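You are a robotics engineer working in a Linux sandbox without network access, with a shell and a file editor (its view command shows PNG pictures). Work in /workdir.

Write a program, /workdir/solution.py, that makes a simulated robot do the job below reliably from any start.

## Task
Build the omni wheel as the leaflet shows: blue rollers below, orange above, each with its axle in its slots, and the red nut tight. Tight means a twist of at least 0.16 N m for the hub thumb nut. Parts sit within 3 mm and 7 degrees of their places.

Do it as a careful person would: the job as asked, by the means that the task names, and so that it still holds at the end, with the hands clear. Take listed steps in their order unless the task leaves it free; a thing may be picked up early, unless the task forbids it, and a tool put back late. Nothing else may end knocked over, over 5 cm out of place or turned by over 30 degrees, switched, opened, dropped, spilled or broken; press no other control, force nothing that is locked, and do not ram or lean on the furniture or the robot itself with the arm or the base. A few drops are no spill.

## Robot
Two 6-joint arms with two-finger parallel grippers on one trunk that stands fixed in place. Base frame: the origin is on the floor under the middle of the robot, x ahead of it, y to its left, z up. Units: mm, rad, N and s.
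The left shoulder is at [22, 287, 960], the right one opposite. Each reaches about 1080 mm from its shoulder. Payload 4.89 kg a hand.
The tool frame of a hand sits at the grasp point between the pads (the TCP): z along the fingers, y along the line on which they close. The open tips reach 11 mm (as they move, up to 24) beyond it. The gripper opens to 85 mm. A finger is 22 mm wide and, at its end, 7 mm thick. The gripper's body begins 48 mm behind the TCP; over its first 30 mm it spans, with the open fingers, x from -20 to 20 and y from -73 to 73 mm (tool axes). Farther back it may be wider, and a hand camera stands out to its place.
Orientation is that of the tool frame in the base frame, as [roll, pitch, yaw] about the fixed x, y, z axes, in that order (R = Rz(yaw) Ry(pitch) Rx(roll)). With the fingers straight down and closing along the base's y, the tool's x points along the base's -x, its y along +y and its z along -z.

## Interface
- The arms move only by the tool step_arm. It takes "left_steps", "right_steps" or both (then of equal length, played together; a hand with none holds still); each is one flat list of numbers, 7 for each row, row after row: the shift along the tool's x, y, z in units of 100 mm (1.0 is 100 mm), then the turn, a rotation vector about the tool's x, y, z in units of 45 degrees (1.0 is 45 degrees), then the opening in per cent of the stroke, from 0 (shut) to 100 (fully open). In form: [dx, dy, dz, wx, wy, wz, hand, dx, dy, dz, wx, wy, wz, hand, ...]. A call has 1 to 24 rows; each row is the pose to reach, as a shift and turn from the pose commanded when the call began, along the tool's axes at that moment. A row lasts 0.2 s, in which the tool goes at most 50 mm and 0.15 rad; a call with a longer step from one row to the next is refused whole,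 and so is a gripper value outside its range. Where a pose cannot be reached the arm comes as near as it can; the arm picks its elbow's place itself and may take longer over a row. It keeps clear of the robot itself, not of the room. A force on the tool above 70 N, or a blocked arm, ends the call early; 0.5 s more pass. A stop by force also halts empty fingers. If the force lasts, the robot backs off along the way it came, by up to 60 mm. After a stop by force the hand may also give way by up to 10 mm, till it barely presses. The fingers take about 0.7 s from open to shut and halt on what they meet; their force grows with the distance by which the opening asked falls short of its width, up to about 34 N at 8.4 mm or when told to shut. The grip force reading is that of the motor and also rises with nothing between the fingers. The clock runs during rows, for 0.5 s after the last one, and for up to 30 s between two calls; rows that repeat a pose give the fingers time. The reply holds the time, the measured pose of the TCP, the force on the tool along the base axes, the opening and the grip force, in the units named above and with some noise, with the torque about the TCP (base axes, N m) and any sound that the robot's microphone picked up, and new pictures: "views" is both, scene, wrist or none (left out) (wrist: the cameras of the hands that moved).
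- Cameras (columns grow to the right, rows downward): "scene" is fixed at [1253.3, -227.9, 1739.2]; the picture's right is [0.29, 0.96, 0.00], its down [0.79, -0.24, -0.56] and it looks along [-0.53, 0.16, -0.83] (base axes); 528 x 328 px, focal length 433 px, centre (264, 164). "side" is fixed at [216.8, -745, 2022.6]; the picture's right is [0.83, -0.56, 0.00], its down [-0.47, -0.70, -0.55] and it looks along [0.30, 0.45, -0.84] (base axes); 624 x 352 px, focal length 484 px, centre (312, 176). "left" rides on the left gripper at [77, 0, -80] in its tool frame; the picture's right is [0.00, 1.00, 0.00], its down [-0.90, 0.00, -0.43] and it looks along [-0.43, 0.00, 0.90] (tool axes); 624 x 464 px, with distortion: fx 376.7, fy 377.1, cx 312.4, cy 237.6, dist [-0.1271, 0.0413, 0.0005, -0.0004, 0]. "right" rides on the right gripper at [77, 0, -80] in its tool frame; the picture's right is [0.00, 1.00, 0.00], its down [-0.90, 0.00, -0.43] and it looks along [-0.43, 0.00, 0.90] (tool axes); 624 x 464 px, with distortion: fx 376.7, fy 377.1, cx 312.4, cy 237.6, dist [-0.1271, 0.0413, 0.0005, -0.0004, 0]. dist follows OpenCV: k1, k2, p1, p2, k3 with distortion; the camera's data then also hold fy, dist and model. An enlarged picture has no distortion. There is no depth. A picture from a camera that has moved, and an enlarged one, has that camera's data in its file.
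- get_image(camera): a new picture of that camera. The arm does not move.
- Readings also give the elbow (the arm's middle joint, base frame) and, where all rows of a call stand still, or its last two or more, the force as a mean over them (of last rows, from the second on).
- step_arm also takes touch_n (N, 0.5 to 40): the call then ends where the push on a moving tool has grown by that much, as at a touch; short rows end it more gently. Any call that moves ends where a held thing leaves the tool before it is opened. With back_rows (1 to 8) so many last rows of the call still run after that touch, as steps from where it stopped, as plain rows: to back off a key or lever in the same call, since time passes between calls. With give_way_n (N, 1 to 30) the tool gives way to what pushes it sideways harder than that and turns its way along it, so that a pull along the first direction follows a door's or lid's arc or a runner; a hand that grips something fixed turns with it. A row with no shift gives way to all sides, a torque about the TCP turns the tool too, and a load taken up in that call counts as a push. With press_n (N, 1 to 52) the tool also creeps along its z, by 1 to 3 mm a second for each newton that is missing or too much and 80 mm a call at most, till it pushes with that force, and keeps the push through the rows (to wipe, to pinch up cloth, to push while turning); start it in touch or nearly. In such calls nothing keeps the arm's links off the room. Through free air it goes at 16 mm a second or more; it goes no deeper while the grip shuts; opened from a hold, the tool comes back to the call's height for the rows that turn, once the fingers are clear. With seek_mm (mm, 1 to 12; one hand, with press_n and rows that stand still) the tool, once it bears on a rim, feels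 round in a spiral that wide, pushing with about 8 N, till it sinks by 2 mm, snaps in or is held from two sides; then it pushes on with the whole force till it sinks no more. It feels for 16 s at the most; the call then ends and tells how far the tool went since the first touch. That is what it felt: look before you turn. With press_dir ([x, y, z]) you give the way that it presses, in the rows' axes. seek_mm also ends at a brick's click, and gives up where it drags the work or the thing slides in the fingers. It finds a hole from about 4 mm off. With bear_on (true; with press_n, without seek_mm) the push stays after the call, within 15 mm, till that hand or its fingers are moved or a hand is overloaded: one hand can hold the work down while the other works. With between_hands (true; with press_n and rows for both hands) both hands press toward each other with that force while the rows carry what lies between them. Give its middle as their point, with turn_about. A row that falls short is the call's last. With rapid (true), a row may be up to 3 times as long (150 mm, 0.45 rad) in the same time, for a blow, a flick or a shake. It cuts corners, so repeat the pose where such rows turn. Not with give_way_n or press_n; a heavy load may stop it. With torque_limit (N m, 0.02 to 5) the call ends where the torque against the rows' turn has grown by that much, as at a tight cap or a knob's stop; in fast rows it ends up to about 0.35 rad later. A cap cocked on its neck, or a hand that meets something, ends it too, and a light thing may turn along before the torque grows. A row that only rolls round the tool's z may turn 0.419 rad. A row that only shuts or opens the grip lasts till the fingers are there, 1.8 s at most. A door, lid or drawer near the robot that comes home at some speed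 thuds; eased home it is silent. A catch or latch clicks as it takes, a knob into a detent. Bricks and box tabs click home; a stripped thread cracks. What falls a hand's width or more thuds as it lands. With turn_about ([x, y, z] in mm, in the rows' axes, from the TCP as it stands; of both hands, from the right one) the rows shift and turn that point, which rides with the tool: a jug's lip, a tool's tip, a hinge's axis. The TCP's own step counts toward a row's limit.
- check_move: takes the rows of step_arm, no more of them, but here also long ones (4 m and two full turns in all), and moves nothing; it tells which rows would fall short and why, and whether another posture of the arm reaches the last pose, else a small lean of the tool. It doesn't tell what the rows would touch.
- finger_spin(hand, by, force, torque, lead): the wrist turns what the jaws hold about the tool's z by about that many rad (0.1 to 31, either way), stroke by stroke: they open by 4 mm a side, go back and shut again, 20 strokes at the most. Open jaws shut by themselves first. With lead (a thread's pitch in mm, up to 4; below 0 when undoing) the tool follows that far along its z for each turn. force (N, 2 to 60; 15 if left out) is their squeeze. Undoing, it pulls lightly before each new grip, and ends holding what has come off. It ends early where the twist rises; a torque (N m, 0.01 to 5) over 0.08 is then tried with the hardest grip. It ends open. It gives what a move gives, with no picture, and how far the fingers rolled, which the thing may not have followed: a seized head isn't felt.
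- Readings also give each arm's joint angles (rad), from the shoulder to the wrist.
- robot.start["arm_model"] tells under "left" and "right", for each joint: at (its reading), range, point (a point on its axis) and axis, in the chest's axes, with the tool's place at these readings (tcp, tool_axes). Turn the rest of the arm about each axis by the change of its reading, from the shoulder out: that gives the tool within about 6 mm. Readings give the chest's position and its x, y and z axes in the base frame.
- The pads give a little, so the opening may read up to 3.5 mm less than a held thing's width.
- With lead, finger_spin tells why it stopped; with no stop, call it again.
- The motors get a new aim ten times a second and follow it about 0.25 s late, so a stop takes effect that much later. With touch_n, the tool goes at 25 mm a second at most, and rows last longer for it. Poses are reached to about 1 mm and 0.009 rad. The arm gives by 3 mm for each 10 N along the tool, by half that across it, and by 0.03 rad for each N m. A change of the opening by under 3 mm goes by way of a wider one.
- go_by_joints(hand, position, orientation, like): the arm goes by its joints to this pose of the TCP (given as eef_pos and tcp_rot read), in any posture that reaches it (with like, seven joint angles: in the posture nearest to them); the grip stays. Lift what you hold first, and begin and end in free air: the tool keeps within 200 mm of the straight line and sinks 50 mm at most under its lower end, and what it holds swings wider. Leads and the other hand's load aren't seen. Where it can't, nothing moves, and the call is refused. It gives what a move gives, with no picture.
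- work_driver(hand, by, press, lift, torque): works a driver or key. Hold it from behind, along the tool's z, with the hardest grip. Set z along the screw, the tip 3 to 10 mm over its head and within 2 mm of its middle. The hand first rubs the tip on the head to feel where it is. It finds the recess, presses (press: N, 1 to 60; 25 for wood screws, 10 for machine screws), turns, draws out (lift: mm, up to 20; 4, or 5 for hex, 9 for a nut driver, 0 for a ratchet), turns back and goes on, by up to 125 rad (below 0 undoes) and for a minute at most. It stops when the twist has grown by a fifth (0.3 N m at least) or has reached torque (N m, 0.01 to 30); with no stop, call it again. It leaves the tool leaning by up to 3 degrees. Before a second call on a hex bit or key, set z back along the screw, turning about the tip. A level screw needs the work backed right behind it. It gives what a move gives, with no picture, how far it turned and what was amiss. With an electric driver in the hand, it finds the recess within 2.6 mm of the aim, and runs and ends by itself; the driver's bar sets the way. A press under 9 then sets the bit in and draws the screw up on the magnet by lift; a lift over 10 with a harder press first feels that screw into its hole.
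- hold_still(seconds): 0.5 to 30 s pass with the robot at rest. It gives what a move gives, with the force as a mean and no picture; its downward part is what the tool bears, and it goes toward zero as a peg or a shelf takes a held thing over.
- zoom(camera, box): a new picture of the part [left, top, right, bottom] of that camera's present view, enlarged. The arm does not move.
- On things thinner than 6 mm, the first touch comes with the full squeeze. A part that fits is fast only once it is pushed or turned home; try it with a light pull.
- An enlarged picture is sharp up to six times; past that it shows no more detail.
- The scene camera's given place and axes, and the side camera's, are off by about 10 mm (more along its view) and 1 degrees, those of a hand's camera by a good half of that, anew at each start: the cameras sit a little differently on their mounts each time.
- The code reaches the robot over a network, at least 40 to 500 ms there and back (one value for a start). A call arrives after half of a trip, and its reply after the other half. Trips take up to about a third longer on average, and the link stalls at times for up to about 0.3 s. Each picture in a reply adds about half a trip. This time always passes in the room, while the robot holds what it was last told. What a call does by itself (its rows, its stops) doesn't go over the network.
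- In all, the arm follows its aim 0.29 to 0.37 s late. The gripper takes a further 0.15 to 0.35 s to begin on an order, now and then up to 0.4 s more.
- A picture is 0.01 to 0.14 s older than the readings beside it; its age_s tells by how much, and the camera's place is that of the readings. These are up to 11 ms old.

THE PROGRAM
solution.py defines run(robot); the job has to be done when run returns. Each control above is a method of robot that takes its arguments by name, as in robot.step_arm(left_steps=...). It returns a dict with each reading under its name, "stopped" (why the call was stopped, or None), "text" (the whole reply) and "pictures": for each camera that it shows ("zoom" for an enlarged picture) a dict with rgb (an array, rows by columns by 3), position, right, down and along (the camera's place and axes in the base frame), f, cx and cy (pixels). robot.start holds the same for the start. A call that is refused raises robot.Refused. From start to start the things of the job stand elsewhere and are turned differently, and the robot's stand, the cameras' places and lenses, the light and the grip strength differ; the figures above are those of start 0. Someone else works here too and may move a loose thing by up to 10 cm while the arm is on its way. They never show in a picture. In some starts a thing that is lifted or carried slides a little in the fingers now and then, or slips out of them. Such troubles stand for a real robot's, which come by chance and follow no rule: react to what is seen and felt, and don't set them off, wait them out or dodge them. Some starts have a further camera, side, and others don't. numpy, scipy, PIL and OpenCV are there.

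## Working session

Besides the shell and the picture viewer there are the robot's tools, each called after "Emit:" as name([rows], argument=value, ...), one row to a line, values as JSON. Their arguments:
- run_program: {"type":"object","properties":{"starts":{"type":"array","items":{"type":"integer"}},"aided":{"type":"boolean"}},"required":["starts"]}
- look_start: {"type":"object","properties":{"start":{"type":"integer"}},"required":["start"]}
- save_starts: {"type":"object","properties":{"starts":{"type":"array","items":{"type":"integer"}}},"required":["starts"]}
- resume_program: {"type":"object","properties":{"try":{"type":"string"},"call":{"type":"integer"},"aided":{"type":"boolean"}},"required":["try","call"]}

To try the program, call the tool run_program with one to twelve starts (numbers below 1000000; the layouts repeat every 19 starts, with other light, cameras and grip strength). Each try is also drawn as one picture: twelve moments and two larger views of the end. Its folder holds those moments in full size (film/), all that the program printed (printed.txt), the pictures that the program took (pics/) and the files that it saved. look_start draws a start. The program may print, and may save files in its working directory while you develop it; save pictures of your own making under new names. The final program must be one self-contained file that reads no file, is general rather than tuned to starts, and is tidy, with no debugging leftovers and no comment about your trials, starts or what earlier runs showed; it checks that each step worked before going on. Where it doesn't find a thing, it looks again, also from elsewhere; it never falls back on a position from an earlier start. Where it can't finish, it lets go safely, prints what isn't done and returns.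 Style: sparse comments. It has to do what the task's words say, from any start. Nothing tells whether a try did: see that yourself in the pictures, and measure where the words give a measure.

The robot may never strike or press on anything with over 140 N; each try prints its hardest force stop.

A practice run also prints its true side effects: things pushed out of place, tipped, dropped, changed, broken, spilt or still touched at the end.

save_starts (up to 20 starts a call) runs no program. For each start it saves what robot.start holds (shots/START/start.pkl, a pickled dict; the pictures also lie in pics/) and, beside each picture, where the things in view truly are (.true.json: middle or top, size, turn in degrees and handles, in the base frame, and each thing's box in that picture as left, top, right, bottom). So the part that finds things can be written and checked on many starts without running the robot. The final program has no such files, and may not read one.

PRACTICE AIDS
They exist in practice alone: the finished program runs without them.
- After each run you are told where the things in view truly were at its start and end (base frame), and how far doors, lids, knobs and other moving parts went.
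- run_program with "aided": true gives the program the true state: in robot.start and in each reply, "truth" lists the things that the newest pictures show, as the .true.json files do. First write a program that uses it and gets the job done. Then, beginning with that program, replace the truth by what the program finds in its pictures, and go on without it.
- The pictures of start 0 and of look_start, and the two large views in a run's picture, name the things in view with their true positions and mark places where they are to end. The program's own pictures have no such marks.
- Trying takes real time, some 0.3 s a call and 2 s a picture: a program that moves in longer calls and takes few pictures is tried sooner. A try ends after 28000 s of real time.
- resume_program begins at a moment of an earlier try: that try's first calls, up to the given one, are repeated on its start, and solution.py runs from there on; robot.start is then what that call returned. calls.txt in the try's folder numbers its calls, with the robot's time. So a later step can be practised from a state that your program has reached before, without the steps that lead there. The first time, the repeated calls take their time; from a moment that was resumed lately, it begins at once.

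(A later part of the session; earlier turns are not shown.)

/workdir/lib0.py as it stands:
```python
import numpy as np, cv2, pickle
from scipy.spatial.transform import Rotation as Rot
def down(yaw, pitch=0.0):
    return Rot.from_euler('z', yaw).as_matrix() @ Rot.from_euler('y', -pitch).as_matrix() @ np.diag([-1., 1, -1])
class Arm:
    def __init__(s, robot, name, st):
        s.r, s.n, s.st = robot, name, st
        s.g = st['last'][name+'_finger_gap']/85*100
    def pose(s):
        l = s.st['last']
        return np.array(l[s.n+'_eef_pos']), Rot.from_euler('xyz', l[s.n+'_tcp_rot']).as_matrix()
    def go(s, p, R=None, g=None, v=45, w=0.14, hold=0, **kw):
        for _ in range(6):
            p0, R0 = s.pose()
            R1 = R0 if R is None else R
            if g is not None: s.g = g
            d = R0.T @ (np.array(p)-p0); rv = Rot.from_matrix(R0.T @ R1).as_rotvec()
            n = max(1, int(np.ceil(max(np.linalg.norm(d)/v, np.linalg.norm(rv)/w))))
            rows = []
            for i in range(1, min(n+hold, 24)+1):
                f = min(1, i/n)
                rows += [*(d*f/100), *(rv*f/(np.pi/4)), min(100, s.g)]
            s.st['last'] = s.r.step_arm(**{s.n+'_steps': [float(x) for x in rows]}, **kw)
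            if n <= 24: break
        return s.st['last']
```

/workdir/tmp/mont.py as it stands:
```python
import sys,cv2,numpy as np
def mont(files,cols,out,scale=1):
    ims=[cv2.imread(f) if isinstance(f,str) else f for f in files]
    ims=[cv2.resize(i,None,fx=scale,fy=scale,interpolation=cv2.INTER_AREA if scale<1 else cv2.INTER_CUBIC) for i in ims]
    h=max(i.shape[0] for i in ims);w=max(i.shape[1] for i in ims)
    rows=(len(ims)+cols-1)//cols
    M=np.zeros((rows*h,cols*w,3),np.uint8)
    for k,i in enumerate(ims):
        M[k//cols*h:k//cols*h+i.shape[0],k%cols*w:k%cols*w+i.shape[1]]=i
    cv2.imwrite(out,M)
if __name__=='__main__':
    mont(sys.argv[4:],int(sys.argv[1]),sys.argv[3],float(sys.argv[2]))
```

```bash
cd /workdir; grep -E "^(conv|still|fine|touch|   |L)" runs/003_start0/printed.txt | cut -c1-150; python3 - <<'E'
import pickle,numpy as np
from scipy.spatial.transform import Rotation as Rot
P=pickle.load(open('runs/003_start0/P.pkl','rb'))
for n,c in P.items():
    a=c['arm'];d=c['read']
    Rt=Rot.from_euler('xyz',d[a+'_tcp_rot']).as_matrix()
    M=(Rt.T@np.array([c['right'],c['down'],c['along']]).T)
    M0=np.array([[0,1,0],[-0.9024,0,-0.4308],[-.4308,0,.9024]]).T
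    print(n,(Rt.T@(c['position']-d[a+'_eef_pos'])).round(2),(Rot.from_matrix(M@M0.T).as_rotvec()*1000).round(1),c['f'],c['cx'],c['cy'],c['rgb'].shape)
E
```

```text
Lhub0 [764. -33. 907.] [761.4, -35.1, 906.3] None [0.42 0.92 0.   0.82 1.74 1.57 0.42]
Lhub1 [795. -33. 911.] [792.1, -33.0, 910.7] None [0.38 1.24 0.   0.17 1.24 1.5  0.37]
Lhub2 [677. -33. 907.] [680.1, -30.3, 907.0] None [0.52 0.64 0.   1.48 2.47 1.77 0.48]
Lhub3 [775.  -8. 907.] [773.2, -9.9, 906.7] None [ 0.38  0.91  0.    0.84  1.75  1.57 -0.42]
Lhub4 [799. -14. 909.] [799.0, -12.6, 910.2] None [ 0.4   1.04  0.    0.58  1.58  1.66 -1.17]
Lhub5 [799.  46. 889.] [798.2, 46.5, 890.6] None [ 0.22  0.84  0.    1.06  1.97  1.28 -1.34]
Lhub6 [759.   1. 943.] [758.8, 2.6, 940.8] None [ 0.37  0.84  0.    0.89  1.73  1.57 -0.33]
Lhub7 [775. -58. 907.] [774.6, -59.9, 907.7] None [0.44 1.   0.   0.66 1.68 1.57 1.24]
Lhub8 [799. -52. 909.] [799.4, -52.5, 907.9] None [0.39 1.03 0.   0.62 1.69 1.48 1.96]
Lhub9 [801. -36. 911.] [802.1, -36.3, 910.8] None [0.37 0.91 0.   0.89 1.97 1.46 2.58]
Lhub10 [ 770. -107.  889.] [769.4, -107.6, 890.1] None [0.57 1.28 0.   0.18 1.4  1.87 1.78]
Lspk0 [845. 294. 918.] [841.6, 288.7, 916.1] None [-0.    0.79  0.    1.04  1.83  1.57 -0.  ]
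Lspk1 [875. 294. 921.] [876.0, 296.7, 919.8] None [-0.01  1.08  0.    0.45  1.32  1.57 -0.01]
Lspk2 [768. 294. 875.] [770.3, 296.5, 876.1] None [-0.02  0.58  0.    1.85  3.03  1.56 -0.02]
Lspk3 [865. 323. 918.] [864.6, 324.6, 916.8] None [-0.05  0.84  0.    0.95  1.79  1.56 -1.25]
Lspk4 [796. 349. 885.] [796.3, 348.3, 885.3] None [-0.2   0.58  0.    1.69  2.64  1.22 -0.73]
Lspk5 [865. 265. 918.] [865.6, 265.2, 916.1] None [0.03 0.87 0.   0.9  1.78 1.58 1.23]
Lspk6 [877. 293. 921.] [875.7, 291.8, 921.3] None [-0.06  0.82  0.    1.01  1.9   1.38  1.95]
Lrol0 [650. 130. 851.] [647.5, 134.3, 851.4] None [0.24 0.55 0.   1.65 2.2  1.57 1.81]
Lrol1 [684. 139. 846.] [686.0, 136.2, 847.6] None [0.2  0.83 0.   1.1  1.49 1.49 0.18]
Lrol2 [612. 139. 844.] [611.5, 137.7, 842.9] None [0.29 0.46 0.   1.97 2.71 1.65 0.28]
conv [680.6, 39.8, 830.8] [3.14, 0.005, -3.14]
conv [679.8, 40.0, 830.3] [-3.14, -0.002, 3.138]
conv [679.8, 40.0, 830.3] [-3.14, -0.002, 3.138]
conv [681.0, 40.6, 830.0] [-3.14, -0.002, -3.136]
still [681.0, 40.6, 830.0] [-3.14, -0.002, -3.136] [-0.7, 0.2, -0.2]
still [681.0, 40.6, 830.0] [-3.14, -0.002, -3.136] [0.4, 0.2, -0.8]
still [681.0, 40.6, 830.0] [-3.14, -0.002, -3.136] [0.0, 0.1, -0.1]
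fine 0.3 [681.0, 40.6, 830.0] [-3.14, -0.002, -3.136]
fine 0.3 [680.1, 40.6, 829.0] [-3.14, -0.002, -3.136]
fine 0.3 [680.1, 40.6, 829.0] [-3.14, -0.002, -3.136]
fine -0.3 [680.1, 40.6, 829.0] [-3.14, -0.002, -3.136]
fine -0.3 [680.1, 40.6, 829.0] [-3.14, -0.002, -3.136]
fine -0.3 [680.1, 40.6, 829.0] [-3.14, -0.002, -3.136]
fine 1 [679.0, 40.2, 829.9] [-3.14, -0.002, -3.136]
fine 1 [678.6, 41.0, 828.8] [-3.14, -0.002, -3.136]
fine -1 [679.6, 41.6, 828.6] [-3.14, -0.002, -3.136]
fine -1 [680.7, 41.4, 828.8] [-3.14, -0.002, -3.136]
touch 100 85.0 [701.9, 19.4, 750.9] [-0.1, 0.7, 0.9] stopped in row 15 (left hand): the force on the tool changed by as much as was asked; the command
    [702.0, 19.4, 750.9] [0.0, -0.1, 0.5]
touch 50 43.2 [700.5, 19.8, 762.2] [-0.4, 0.4, 0.1] stopped in row 9 (left hand): the force on the tool changed by as much as was asked; the commanded
    [700.5, 19.8, 762.2] [0.2, -0.1, 0.2]
touch 35 29.9 [698.9, 21.0, 763.7] [0.3, -0.3, 0.2] stopped in row 8 (left hand): the force on the tool changed by as much as was asked; the commanded
    [698.9, 21.0, 763.7] [0.3, 0.5, 1.5]
touch 26 21.9 [699.2, 19.4, 763.9] [0.4, 0.2, 1.3] stopped in row 9 (left hand): the force on the tool changed by as much as was asked; the commanded 
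    [699.2, 19.4, 763.9] [-0.1, 0.3, 0.0]
touch 0 0.2 [700.3, 18.1, 764.1] [-0.1, 0.2, 0.3] stopped in row 9 (left hand): the force on the tool changed by as much as was asked; the commanded p
    [700.3, 18.1, 764.1] [0.5, 0.4, 0.9]
Lhub0f [ 77.    -0.39 -80.5 ] [-0.3  0.4 -0.8] 376.7 312.4 237.6 (464, 624, 3)
Lhub0 [ 77.2   -0.39 -80.5 ] [-0.1  0.1 -0.7] 808.9 312.7 230.7 (458, 624, 3)
Lhub1 [ 77.47   0.44 -80.38] [-1.4  4.1 -0.3] 808.9 312.7 230.7 (458, 624, 3)
Lhub2 [ 76.59  -0.21 -80.47] [-1.2 -0.  -1.1] 808.9 312.7 230.7 (458, 624, 3)
Lhub3 [ 77.1   -0.27 -80.65] [-1.2 -0.6 -1.5] 808.9 312.7 230.7 (458, 624, 3)
Lhub4f [ 7.665e+01 -5.000e-02 -8.045e+01] [ 0.5  0.6 -1.9] 376.7 312.4 237.6 (464, 624, 3)
Lhub4 [ 76.65  -0.15 -80.45] [ 0.4  0.6 -2.3] 808.9 312.7 230.7 (458, 624, 3)
Lhub5 [ 76.39  -0.11 -80.26] [ 0.2 -0.  -0.5] 808.9 312.7 230.7 (458, 624, 3)
Lhub6 [ 76.87  -0.   -80.2 ] [ 0.1 -0.2 -0.3] 808.9 312.7 230.7 (458, 624, 3)
Lhub7 [ 77.13  -0.27 -80.15] [ 0.1  0.1 -1.2] 808.9 312.7 230.7 (458, 624, 3)
Lhub8 [ 77.15   0.13 -80.54] [ 1.1  0.9 -0.7] 808.9 312.7 230.7 (458, 624, 3)
Lhub9 [ 77.04   0.34 -80.23] [-0.4  0.8  0.8] 808.9 312.7 230.7 (458, 624, 3)
Lhub10 [ 77.45   0.23 -80.8 ] [-0.4 -0.7 -2.2] 808.9 312.7 230.7 (458, 624, 3)
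Lspk0 [ 76.84  -0.09 -80.45] [-0.3  0.7  0.2] 808.9 312.7 230.7 (458, 624, 3)
Lspk1 [ 77.08  -0.25 -80.43] [ 0.6 -0.4 -1.1] 808.9 312.7 230.7 (458, 624, 3)
Lspk2 [ 76.84  -0.14 -80.2 ] [ 0.  -0.4 -1.2] 808.9 312.7 230.7 (458, 624, 3)
Lspk3 [ 76.82  -0.17 -80.84] [-0.3  0.3 -2.5] 808.9 312.7 230.7 (458, 624, 3)
Lspk4 [ 76.49  -0.44 -80.18] [-2.  -0.1 -1. ] 808.9 312.7 230.7 (458, 624, 3)
Lspk5 [ 7.696e+01  4.000e-02 -8.074e+01] [ 0.2  0.8 -0.9] 808.9 312.7 230.7 (458, 624, 3)
Lspk6 [ 77.42   0.23 -80.5 ] [ 0.4  1.4 -0. ] 808.9 312.7 230.7 (458, 624, 3)
Lrol0 [ 76.84   0.28 -80.57] [ 0.2  0.7 -1. ] 1911.5 314.0 232.4 (458, 624, 3)
Lrol1 [ 77.49  -0.25 -80.71] [ 0.8 -0.4 -1.7] 1911.5 314.0 232.4 (458, 624, 3)
Lrol2 [ 76.55   0.23 -80.42] [-0.6  1.3 -1.4] 1911.5 314.0 232.4 (458, 624, 3)
fing100 [ 77.34  -0.33 -80.56] [-0.1 -0.3 -0.6] 336.8 311.8 235.3 (458, 624, 3)
fing50 [ 76.74  -0.23 -80.44] [ 0.4 -0.6 -1.2] 336.8 311.8 235.3 (458, 624, 3)
fing35 [ 76.9   -0.15 -80.52] [ 0.2  0.7 -1.3] 336.8 311.8 235.3 (458, 624, 3)
fing26 [ 7.72e+01  1.00e-02 -8.04e+01] [ 1.2  0.2 -1.2] 336.8 311.8 235.3 (458, 624, 3)
fing0 [ 77.1   -0.09 -80.5 ] [ 0.8  0.4 -1.4] 336.8 311.8 235.3 (458, 624, 3)
Rhub0 [ 76.   -0.2 -80.4] [ 0.5 -0.4 -1.5] 808.9 312.7 230.7 (458, 624, 3)
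Rhub1 [ 76.18  -0.37 -79.98] [-1.4  0.7 -1.5] 808.9 312.7 230.7 (458, 624, 3)
Rhub2 [ 76.85   0.88 -80.39] [-1.  -0.2 -1.4] 808.9 312.7 230.7 (458, 624, 3)
Rhub3 [ 76.35  -1.03 -80.24] [ 0.2  1.  -0.6] 808.9 312.7 230.7 (458, 624, 3)
Rhub4 [ 77.36  -0.63 -80.28] [ 0.6 -0.   0.5] 808.9 312.7 230.7 (458, 624, 3)
Rcov0 [ 76.81  -0.64 -80.03] [ 0.   0.5 -1. ] 808.9 312.7 230.7 (458, 624, 3)
Rcov1 [ 7.613e+01  1.000e-02 -8.016e+01] [ 0.  -0.  -0.3] 808.9 312.7 230.7 (458, 624, 3)
Rcov2 [ 75.85  -0.19 -79.52] [-0.5  1.1 -0.7] 808.9 312.7 230.7 (458, 624, 3)
Rcov3 [ 76.32   0.7  -80.7 ] [-1.2  0.1 -1.4] 808.9 312.7 230.7 (458, 624, 3)
Rnut0 [ 76.43   1.05 -80.3 ] [-0.1 -0.  -1. ] 1911.5 314.0 232.4 (458, 624, 3)
Rnut1 [ 76.16  -0.31 -80.58] [ 1.1 -0.2 -0.7] 1911.5 314.0 232.4 (458, 624, 3)
Rnut2 [ 75.99   0.1  -79.49] [ 0.3 -0.1  0.2] 1911.5 314.0 232.4 (458, 624, 3)
```

```bash
cd /workdir; cat > explore3.py <<'E'
def run(robot):
    st = {'last': robot.start}
    L, R = Arm(robot, 'left', st), Arm(robot, 'right', st)
    P = []
    L.go([745, 0, 850], down(0), hold=3)
    cum = np.zeros(6)
    seq = [[0]*6]*2 + [[.2,0,0,0,0,0]]*7 + [[-.2,0,0,0,0,0]]*5 + [[0,.3,0,0,0,0]]*5 + [[0,-1,0,0,0,0]]*2 + [[0,0,1,0,0,0]]*3 + [[0,0,-3,0,0,0]] + [[0,0,0,0,0,.003]]*5+ [[0,0,0,0,.002,0]]*4 + [[0,0,20,0,0,0],[0,0,-20,0,0,0]]*2
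    for d in seq:
        d = np.array(d, float); cum += d
        r = robot.step_arm(left_steps=[*(d[:3]/100), *(d[3:]/np.pi*4), 100]*3)
        z = robot.zoom(camera='left', box=[242, 185, 382, 289])
        p = dict(z['pictures']['zoom']); p['read'] = {k: v for k, v in r.items() if k not in ('pictures', 'text')}; p['cum'] = cum.copy()
        P.append(p)
    pickle.dump(P, open('P.pkl', 'wb'))
E
cat lib0.py explore3.py > solution.py
```

```text
(no output)
```

Emit:
run_program(starts=[0])

```text
start 0: the program ran to its end; ended at 96 s after 77 calls; force stops 0; side effects: none; picture: runs/004_start0/film.png
truly, at the start (base frame, mm): hub plate middle [799.0, -33.0, 776.0], turned -133.0 degrees; black spoke plate middle [876.0, 294.0, 764.0], turned 119.0 degrees; cover plate middle [836.0, -262.0, 758.0], turned -109.0 degrees; blue roller middle [650.0, 139.0, 751.0], turned 6.0 degrees; blue roller middle [908.0, 127.0, 759.0], turned -117.0 degrees; blue roller middle [757.0, -545.0, 751.0], turned 139.0 degrees; blue roller middle [656.0, -417.0, 750.0], turned -53.0 degrees; blue roller middle [822.0, 148.0, 759.0], turned -106.0 degrees; orange roller middle [658.0, -141.0, 751.0], turned -17.0 degrees; orange roller middle [661.0, 84.0, 751.0], turned 110.0 degrees; orange roller middle [631.0, -285.0, 751.0], turned 160.0 degrees; orange roller middle [696.0, -314.0, 759.0], turned -110.0 degrees; orange roller middle [813.0, -427.0, 759.0], turned 87.0 degrees; hub thumb nut middle [636.0, -353.0, 748.0], turned -90.0 degrees; omni spoke board middle [817.0, 259.0, 746.0], turned -96.0 degrees; omni cover board middle [790.0, -332.0, 746.0], turned -89.0 degrees
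truly, at the end (base frame, mm): hub plate middle [799.0, -33.0, 776.0], turned -133.0 degrees; black spoke plate middle [876.0, 294.0, 764.0], turned 119.0 degrees; cover plate middle [836.0, -262.0, 758.0], turned -109.0 degrees; blue roller middle [650.0, 139.0, 751.0], turned 6.0 degrees; blue roller middle [908.0, 127.0, 759.0], turned -117.0 degrees; blue roller middle [757.0, -545.0, 751.0], turned 139.0 degrees; blue roller middle [656.0, -417.0, 750.0], turned -53.0 degrees; blue roller middle [822.0, 148.0, 759.0], turned -106.0 degrees; orange roller middle [658.0, -141.0, 751.0], turned -17.0 degrees; orange roller middle [661.0, 84.0, 751.0], turned 110.0 degrees; orange roller middle [631.0, -285.0, 751.0], turned 160.0 degrees; orange roller middle [696.0, -314.0, 759.0], turned -110.0 degrees; orange roller middle [813.0, -427.0, 759.0], turned 87.0 degrees; hub thumb nut middle [636.0, -353.0, 748.0], turned -90.0 degrees; omni spoke board middle [817.0, 259.0, 746.0], turned -96.0 degrees; omni wheel leaflet middle [1058.0, -50.0, 873.0], turned -90.0 degrees
```

```bash
cd /workdir; python3 - <<'E'
import pickle,numpy as np,cv2
from scipy.spatial.transform import Rotation as Rot
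np.set_printoptions(suppress=True,linewidth=200,precision=2)
P=pickle.load(open('runs/004_start0/P.pkl','rb'))
cv2.imwrite('tmp/m1.png',P[0]['rgb'][...,::-1])
g0=cv2.cvtColor(P[0]['rgb'],cv2.COLOR_RGB2GRAY)
pts=cv2.goodFeaturesToTrack(g0,60,0.05,15)
def cam(p): return p['position'],np.array([p['right'],p['down'],p['along']]).T
def back(p,c,R,uv,z=752):
    d=np.c_[(uv[:,0]-p['cx'])/p['f'],(uv[:,1]-p['cy'])/p['f'],np.ones(len(uv))]@R.T
    return c+d*((z-c[2])/d[:,2])[:,None]
c0,R0=cam(P[0]);X0=back(P[0],c0,R0,pts[:,0])
e0=np.array(P[0]['read']['left_eef_pos']);E0=Rot.from_euler('xyz',P[0]['read']['left_tcp_rot']).as_matrix()
for p in P:
    g=cv2.cvtColor(p['rgb'],cv2.COLOR_RGB2GRAY)
    q,ok,_=cv2.calcOpticalFlowPyrLK(g0,g,pts,None,winSize=(31,31),maxLevel=4)
    c,R=cam(p)
    cum=p['cum'];Rc=E0@Rot.from_rotvec(cum[3:]).as_matrix();pc=e0+E0@cum[:3]
    cc=pc+Rc@E0.T@(c0-e0);RR=Rc@E0.T@R0
    a=np.median(back(p,c,R,q[:,0])-X0,0)[:2];b=np.median(back(p,cc,RR,q[:,0])-X0,0)[:2]
    print('cmd',pc-e0,cum[3:]*1000,'eef',np.array(p['read']['left_eef_pos'])-e0,'cam',c-c0,Rot.from_matrix(R@R0.T).as_rotvec()*1000,'err by cam',a,'by cmd',b)
E
```

```text
cmd [0. 0. 0.] [0. 0. 0.] eef [0. 0. 0.] cam [0. 0. 0.] [ 0.  0. -0.] err by cam [0. 0.] by cmd [0. 0.]
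cmd [0. 0. 0.] [0. 0. 0.] eef [0. 0. 0.] cam [0. 0. 0.] [ 0.02 -0.   -0.05] err by cam [0.02 0.01] by cmd [0.02 0.01]
cmd [-0.2 -0.   0. ] [0. 0. 0.] eef [-1.   0.5  1.2] cam [-0.9  0.1  0.9] [-0.49  0.22  0.26] err by cam [-0.06 -0.22] by cmd [ 0.22 -0.27]
cmd [-0.4 -0.   0. ] [0. 0. 0.] eef [-1.6  1.2  1.7] cam [-1.5  1.3  1.7] [-0.73  0.49 -0.02] err by cam [-0.11  0.07] by cmd [ 0.11 -1.11]
cmd [-0.6 -0.   0. ] [0. 0. 0.] eef [-1.6  1.2  1.6] cam [-1.5  1.3  1.7] [-0.8   0.36  0.03] err by cam [-0.15  0.05] by cmd [-0.14 -1.12]
cmd [-0.8 -0.   0. ] [0. 0. 0.] eef [-2.7  1.4  1.6] cam [-2.3  1.2  1.7] [-0.44  0.13  0.26] err by cam [ 0.06 -0.27] by cmd [ 0.59 -1.41]
cmd [-1. -0.  0.] [0. 0. 0.] eef [-2.7  1.4  1.6] cam [-2.3  1.2  1.7] [-0.49  0.13  0.26] err by cam [ 0.05 -0.25] by cmd [ 0.39 -1.4 ]
cmd [-1.2 -0.   0. ] [0. 0. 0.] eef [-2.7  1.4  1.6] cam [-2.3  1.2  1.7] [-0.47  0.13  0.22] err by cam [ 0.06 -0.25] by cmd [ 0.19 -1.39]
cmd [-1.4 -0.   0. ] [0. 0. 0.] eef [-2.7  1.4  1.6] cam [-2.3  1.2  1.7] [-0.47  0.13  0.22] err by cam [ 0.07 -0.26] by cmd [ 0.   -1.41]
cmd [-1.2 -0.   0. ] [0. 0. 0.] eef [-2.7  1.4  1.6] cam [-2.3  1.2  1.7] [-0.49  0.13  0.26] err by cam [ 0.06 -0.25] by cmd [ 0.18 -1.38]
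cmd [-1. -0.  0.] [0. 0. 0.] eef [-1.5  1.   1.8] cam [-1.5  1.   1.7] [-0.38 -0.09  0.24] err by cam [-0.01 -0.09] by cmd [-0.52 -1.07]
cmd [-0.8 -0.   0. ] [0. 0. 0.] eef [-2.6  1.3  1.8] cam [-2.4  1.2  1.8] [-0.54 -0.09  0.31] err by cam [ 0.09 -0.19] by cmd [ 0.61 -1.34]
cmd [-0.6 -0.   0. ] [0. 0. 0.] eef [-2.6  1.3  1.7] cam [-2.4  1.2  1.8] [-0.51 -0.09  0.36] err by cam [ 0.08 -0.21] by cmd [ 0.79 -1.35]
cmd [-0.4 -0.   0. ] [0. 0. 0.] eef [-2.5  1.7  0.9] cam [-2.5  1.3  0.7] [-0.66  0.22  0.12] err by cam [-0.16 -0.12] by cmd [ 1.58 -1.33]
cmd [-0.4  0.3 -0. ] [0. 0. 0.] eef [-1.7  1.6  0.8] cam [-1.5  1.6  0.8] [-0.59  0.31 -0.13] err by cam [ 0.03 -0.17] by cmd [ 0.73 -1.36]
cmd [-0.4  0.6 -0. ] [0. 0. 0.] eef [-1.7  1.6  0.9] cam [-1.5  1.6  0.8] [-0.57  0.31 -0.07] err by cam [ 0.04 -0.15] by cmd [ 0.74 -1.08]
cmd [-0.4  0.9 -0. ] [0. 0. 0.] eef [-1.7  1.6  0.8] cam [-1.5  1.6  0.8] [-0.5   0.31 -0.11] err by cam [ 0.03 -0.18] by cmd [ 0.73 -0.79]
cmd [-0.4  1.2 -0. ] [0. 0. 0.] eef [-1.7  1.6  0.8] cam [-1.5  1.6  0.8] [-0.57  0.31 -0.07] err by cam [ 0.04 -0.16] by cmd [ 0.74 -0.46]
cmd [-0.4  1.5 -0. ] [0. 0. 0.] eef [-1.7  1.8  1.8] cam [-1.6  1.4  1.8] [-0.51  0.27  0.46] err by cam [-0.03 -0.32] by cmd [ 0.19 -0.16]
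cmd [-0.4  0.5 -0. ] [0. 0. 0.] eef [-1.7  1.8  1.7] cam [-1.6  1.4  1.8] [-0.59  0.22  0.5 ] err by cam [-0.04 -0.32] by cmd [ 0.15 -1.16]
cmd [-0.4 -0.5  0. ] [0. 0. 0.] eef [-1.9  0.7  1.7] cam [-2.   0.6  1.8] [-0.52  0.45  0.14] err by cam [-0.19 -0.17] by cmd [ 0.48 -1.17]
cmd [-0.4 -0.5 -1. ] [0. 0. 0.] eef [-2.   0.7  0.8] cam [-2.   0.5  0.8] [-0.45  0.13  0.12] err by cam [-0.1  -0.24] by cmd [ 0.49 -1.17]
cmd [-0.4 -0.5 -2. ] [0. 0. 0.] eef [-3.   0.2 -0.7] cam [-3.   0.2 -0.6] [-0.4   0.22  0.07] err by cam [-0.13 -0.14] by cmd [ 1.73 -0.79]
cmd [-0.4 -0.5 -3. ] [0. 0. 0.] eef [-3.1  0.3 -1.6] cam [-3.1  0.3 -1.7] [-0.38 -0.    0.29] err by cam [-0.15  0.02] by cmd [ 1.77 -0.77]
cmd [-0.4 -0.5  0. ] [0. 0. 0.] eef [-3.   0.1  1.8] cam [-3.   0.3  1.9] [-0.31 -0.   -0.07] err by cam [-0.1   0.06] by cmd [ 1.44 -0.67]
cmd [-0.4 -0.5  0. ] [0. 0. 3.] eef [-1.7  0.9  1.8] cam [-1.9  0.9  1.9] [-0.28  0.22  0.31] err by cam [-0.25  0.09] by cmd [ 0.23 -1.28]
cmd [-0.4 -0.5  0. ] [0. 0. 6.] eef [-1.8  0.8  1.8] cam [-1.9  1.3  1.9] [-0.48  0.49 -8.62] err by cam [-0.34 -0.13] by cmd [ 0.26 -1.16]
cmd [-0.4 -0.5  0. ] [0. 0. 9.] eef [-1.8  0.7  1.1] cam [-1.6  1.3  1. ] [-0.48  0.49 -8.36] err by cam [ 0.01 -0.1 ] by cmd [ 0.76 -1.17]
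cmd [-0.4 -0.5  0. ] [ 0.  0. 12.] eef [-1.8  0.7  1.1] cam [-1.6  1.3  1. ] [-0.48  0.45 -8.36] err by cam [ 0.02 -0.11] by cmd [ 0.79 -1.2 ]
cmd [-0.4 -0.5  0. ] [ 0.  0. 15.] eef [-1.8  0.7  1.1] cam [-1.6  2.1  0.8] [ -0.59  -0.07 -17.32] err by cam [-0.01  0.09] by cmd [ 0.78 -1.03]
cmd [-0.4 -0.5  0. ] [ 0.  2. 15.] eef [-1.8  0.7  1.1] cam [-1.6  2.1  0.8] [ -0.61  -0.04 -17.28] err by cam [-0.02  0.08] by cmd [ 0.54 -1.05]
cmd [-0.4 -0.5  0. ] [ 0.  4. 15.] eef [-2.7  1.1  0.9] cam [-2.7  2.2  1. ] [ -0.31   0.   -17.26] err by cam [-0.06 -0.04] by cmd [ 1.29 -1.32]
cmd [-0.4 -0.5  0. ] [ 0.  6. 15.] eef [-1.8  0.7  0.9] cam [-1.   1.9  1.4] [  2.19   8.73 -17.3 ] err by cam [-0.21  0.19] by cmd [ 1.03 -1.25]
cmd [-0.4 -0.5  0. ] [ 0.  8. 15.] eef [-1.7  0.6  0.9] cam [-1.   1.9  1.4] [  2.07   8.61 -17.28] err by cam [-0.22  0.2 ] by cmd [ 0.8  -1.23]
cmd [ -0.4   -0.51 -20.  ] [ 0.  8. 15.] eef [ -2.3   1.9 -20.4] cam [ -1.8   3.1 -19.6] [  1.76   8.23 -17.56] err by cam [-4.42  0.28] by cmd [-2.13 -2.23]
cmd [-0.4 -0.5  0. ] [ 0.  8. 15.] eef [-1.7  2.2  0.6] cam [-1.4  3.2  0.9] [  1.95   8.88 -17.52] err by cam [-0.68 -0.1 ] by cmd [ 1.03 -2.76]
cmd [ -0.4   -0.51 -20.  ] [ 0.  8. 15.] eef [ -2.7   1.5 -19.7] cam [ -2.1   2.8 -19.2] [  2.09   8.46 -17.59] err by cam [-3.73  0.26] by cmd [-1.24 -2.05]
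cmd [-0.4 -0.5  0. ] [ 0.  8. 15.] eef [-3.8  1.9  0.7] cam [-2.9  2.7  1.3] [  1.9    8.86 -17.42] err by cam [-0.31 -0.21] by cmd [ 2.68 -2.37]
```

```bash
cd /workdir; cat > tmp/calib0.py <<'E'
import pickle,numpy as np,cv2,itertools
from scipy.spatial.transform import Rotation as Rot
from scipy.optimize import least_squares
np.set_printoptions(suppress=True,linewidth=200,precision=3)
P=pickle.load(open('runs/003_start0/P.pkl','rb'))
def cam(p,d):
    R=np.array([p['right'],p['down'],p['along']]).T
    return p['position']+R@d[:3],R@Rot.from_rotvec(d[3:6]).as_matrix()
def rays(p,d,uv):
    c,R=cam(p,d)
    v=np.c_[(uv[:,0]-p['cx'])/p['f'],(uv[:,1]-p['cy'])/p['f'],np.ones(len(uv))]@R.T
    return c,v/np.linalg.norm(v,axis=1)[:,None]
def rect(p,d,ctr,z,half=75,res=0.15):
    n=int(2*half/res)
    g=(np.arange(n)-n/2+.5)*res
    X=np.stack(np.broadcast_arrays(ctr[0]+g[None,:],ctr[1]-g[:,None],z),-1)
    c,R=cam(p,d);q=(X-c)@R
    return cv2.remap(p['rgb'],(q[...,0]/q[...,2]*p['f']+p['cx']).astype('f4'),(q[...,1]/q[...,2]*p['f']+p['cy']).astype('f4'),cv2.INTER_CUBIC)
if __name__=='__main__':
    from mont import mont
    mont([P[k]['rgb'][...,::-1] for k in P if ('hub' in k and k[-1]!='f') ],4,'tmp/m1.png',0.75)
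    mont([P[k]['rgb'][...,::-1] for k in P if 'hub' not in k and 'cov' not in k],4,'tmp/m2.png',0.75)
E
python3 tmp/calib0.py
```

```text
(no output)
```

View /workdir/tmp/m1.png

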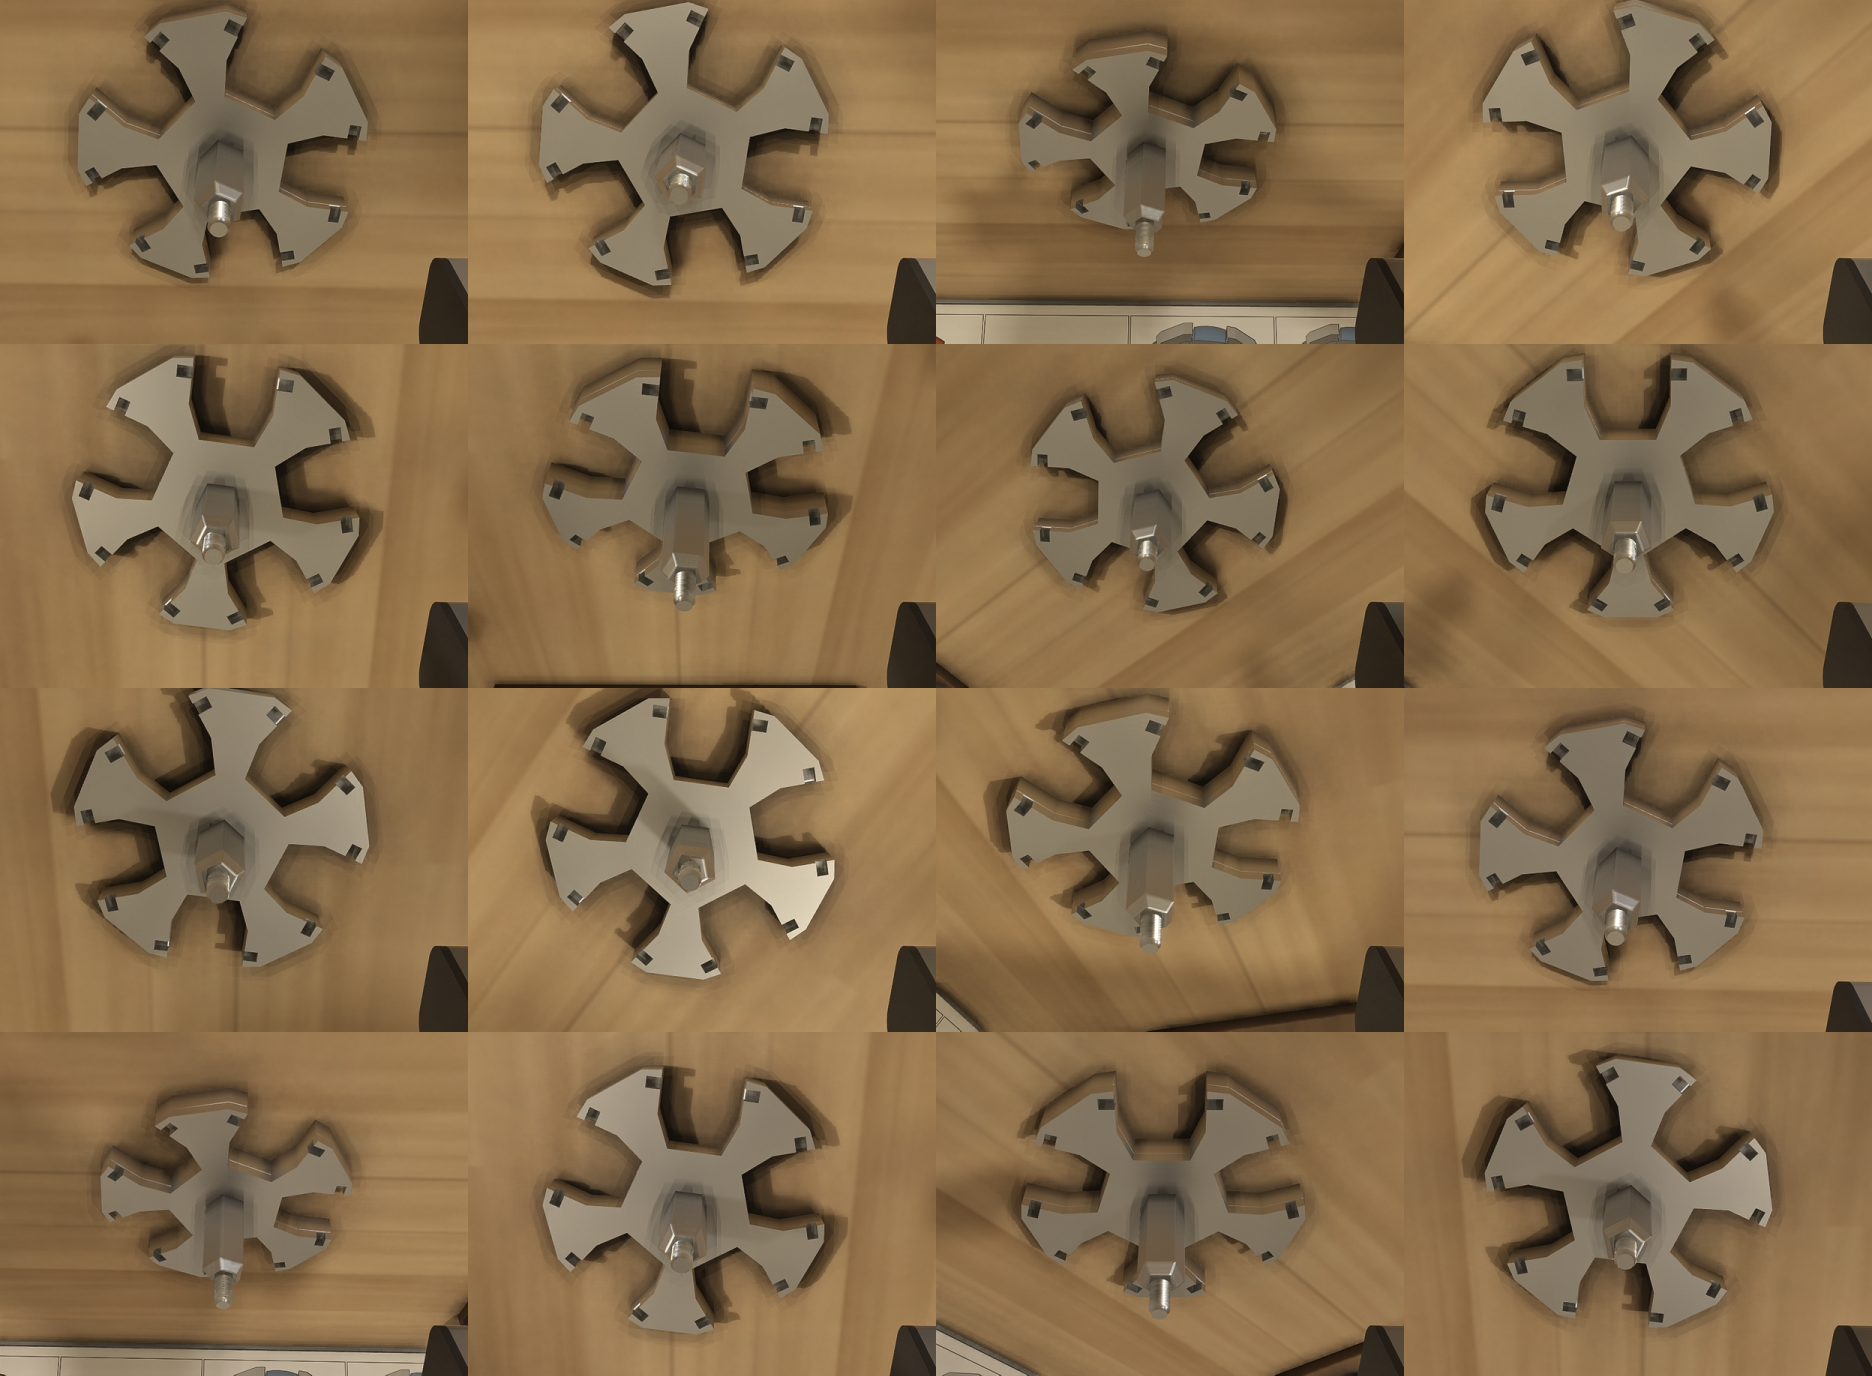

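View /workdir/tmp/m2.png

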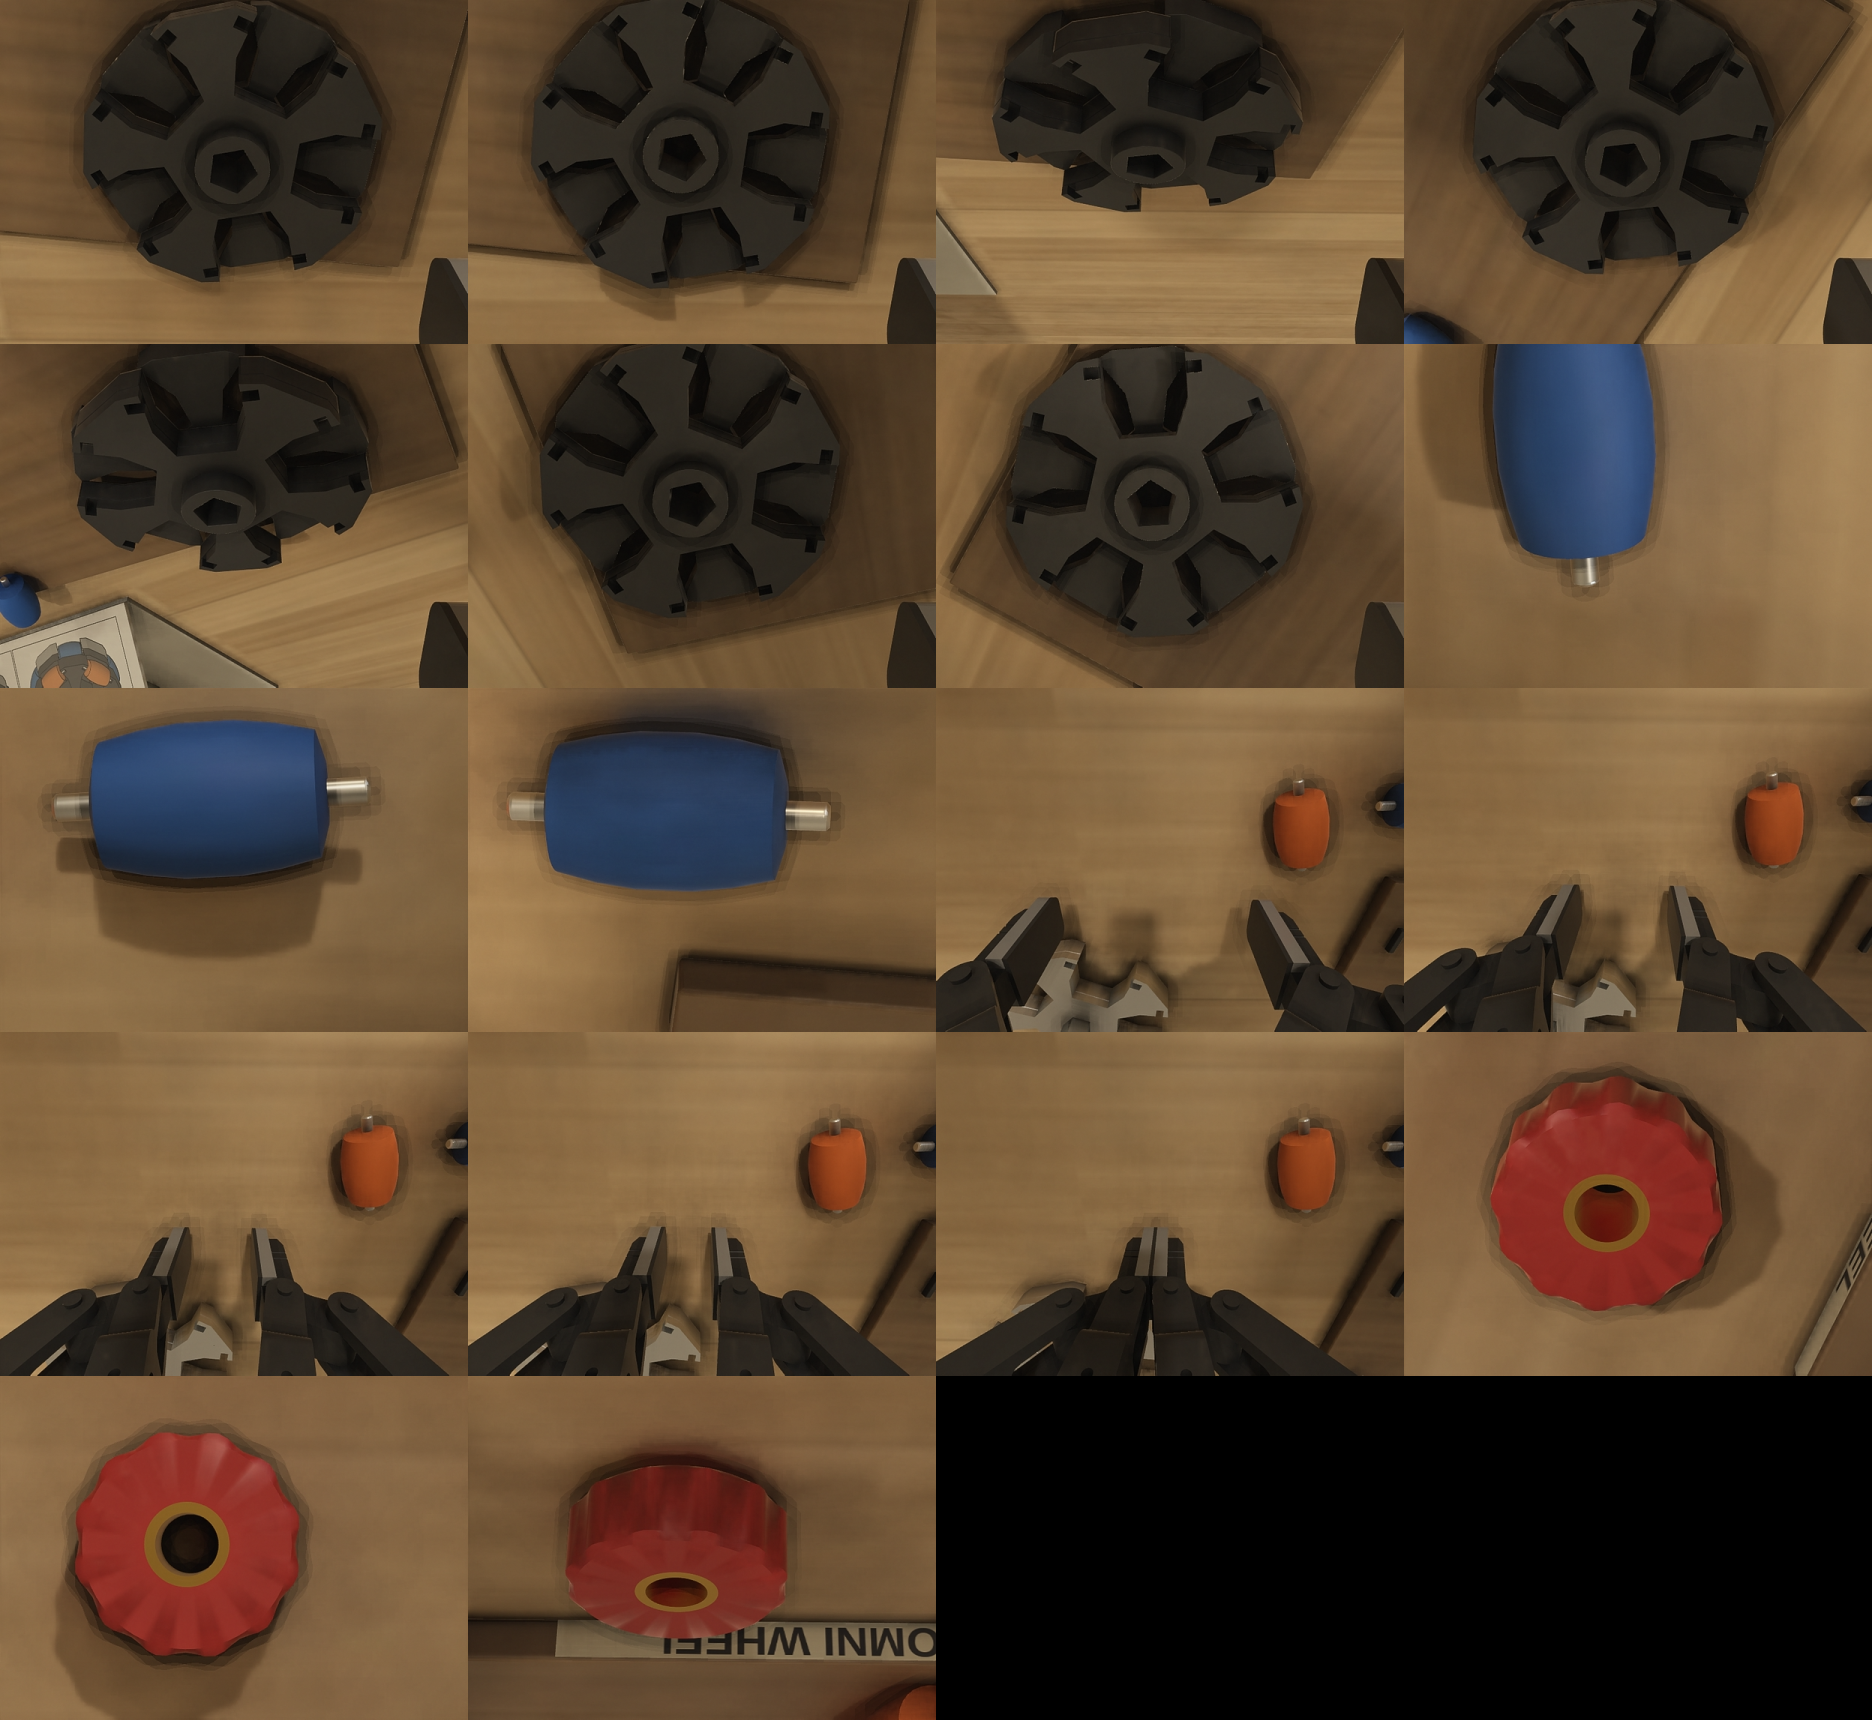

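```bash
cd /workdir; cat > tmp/calib1.py <<'E'
from calib0 import *
from mont import mont
# coarse calibration: register rectified hub views to each other, feature by feature
keys=[k for k in P if k.startswith('Lhub') and k[-1]!='f']
ims=[rect(P[k],np.zeros(6),[799,-33],754,half=80,res=0.16) for k in ['Lhub1','Lhub9']]
mont([i[...,::-1] for i in ims],2,'tmp/m1.png')
E
python3 tmp/calib1.py
```

```text
(no output)
```

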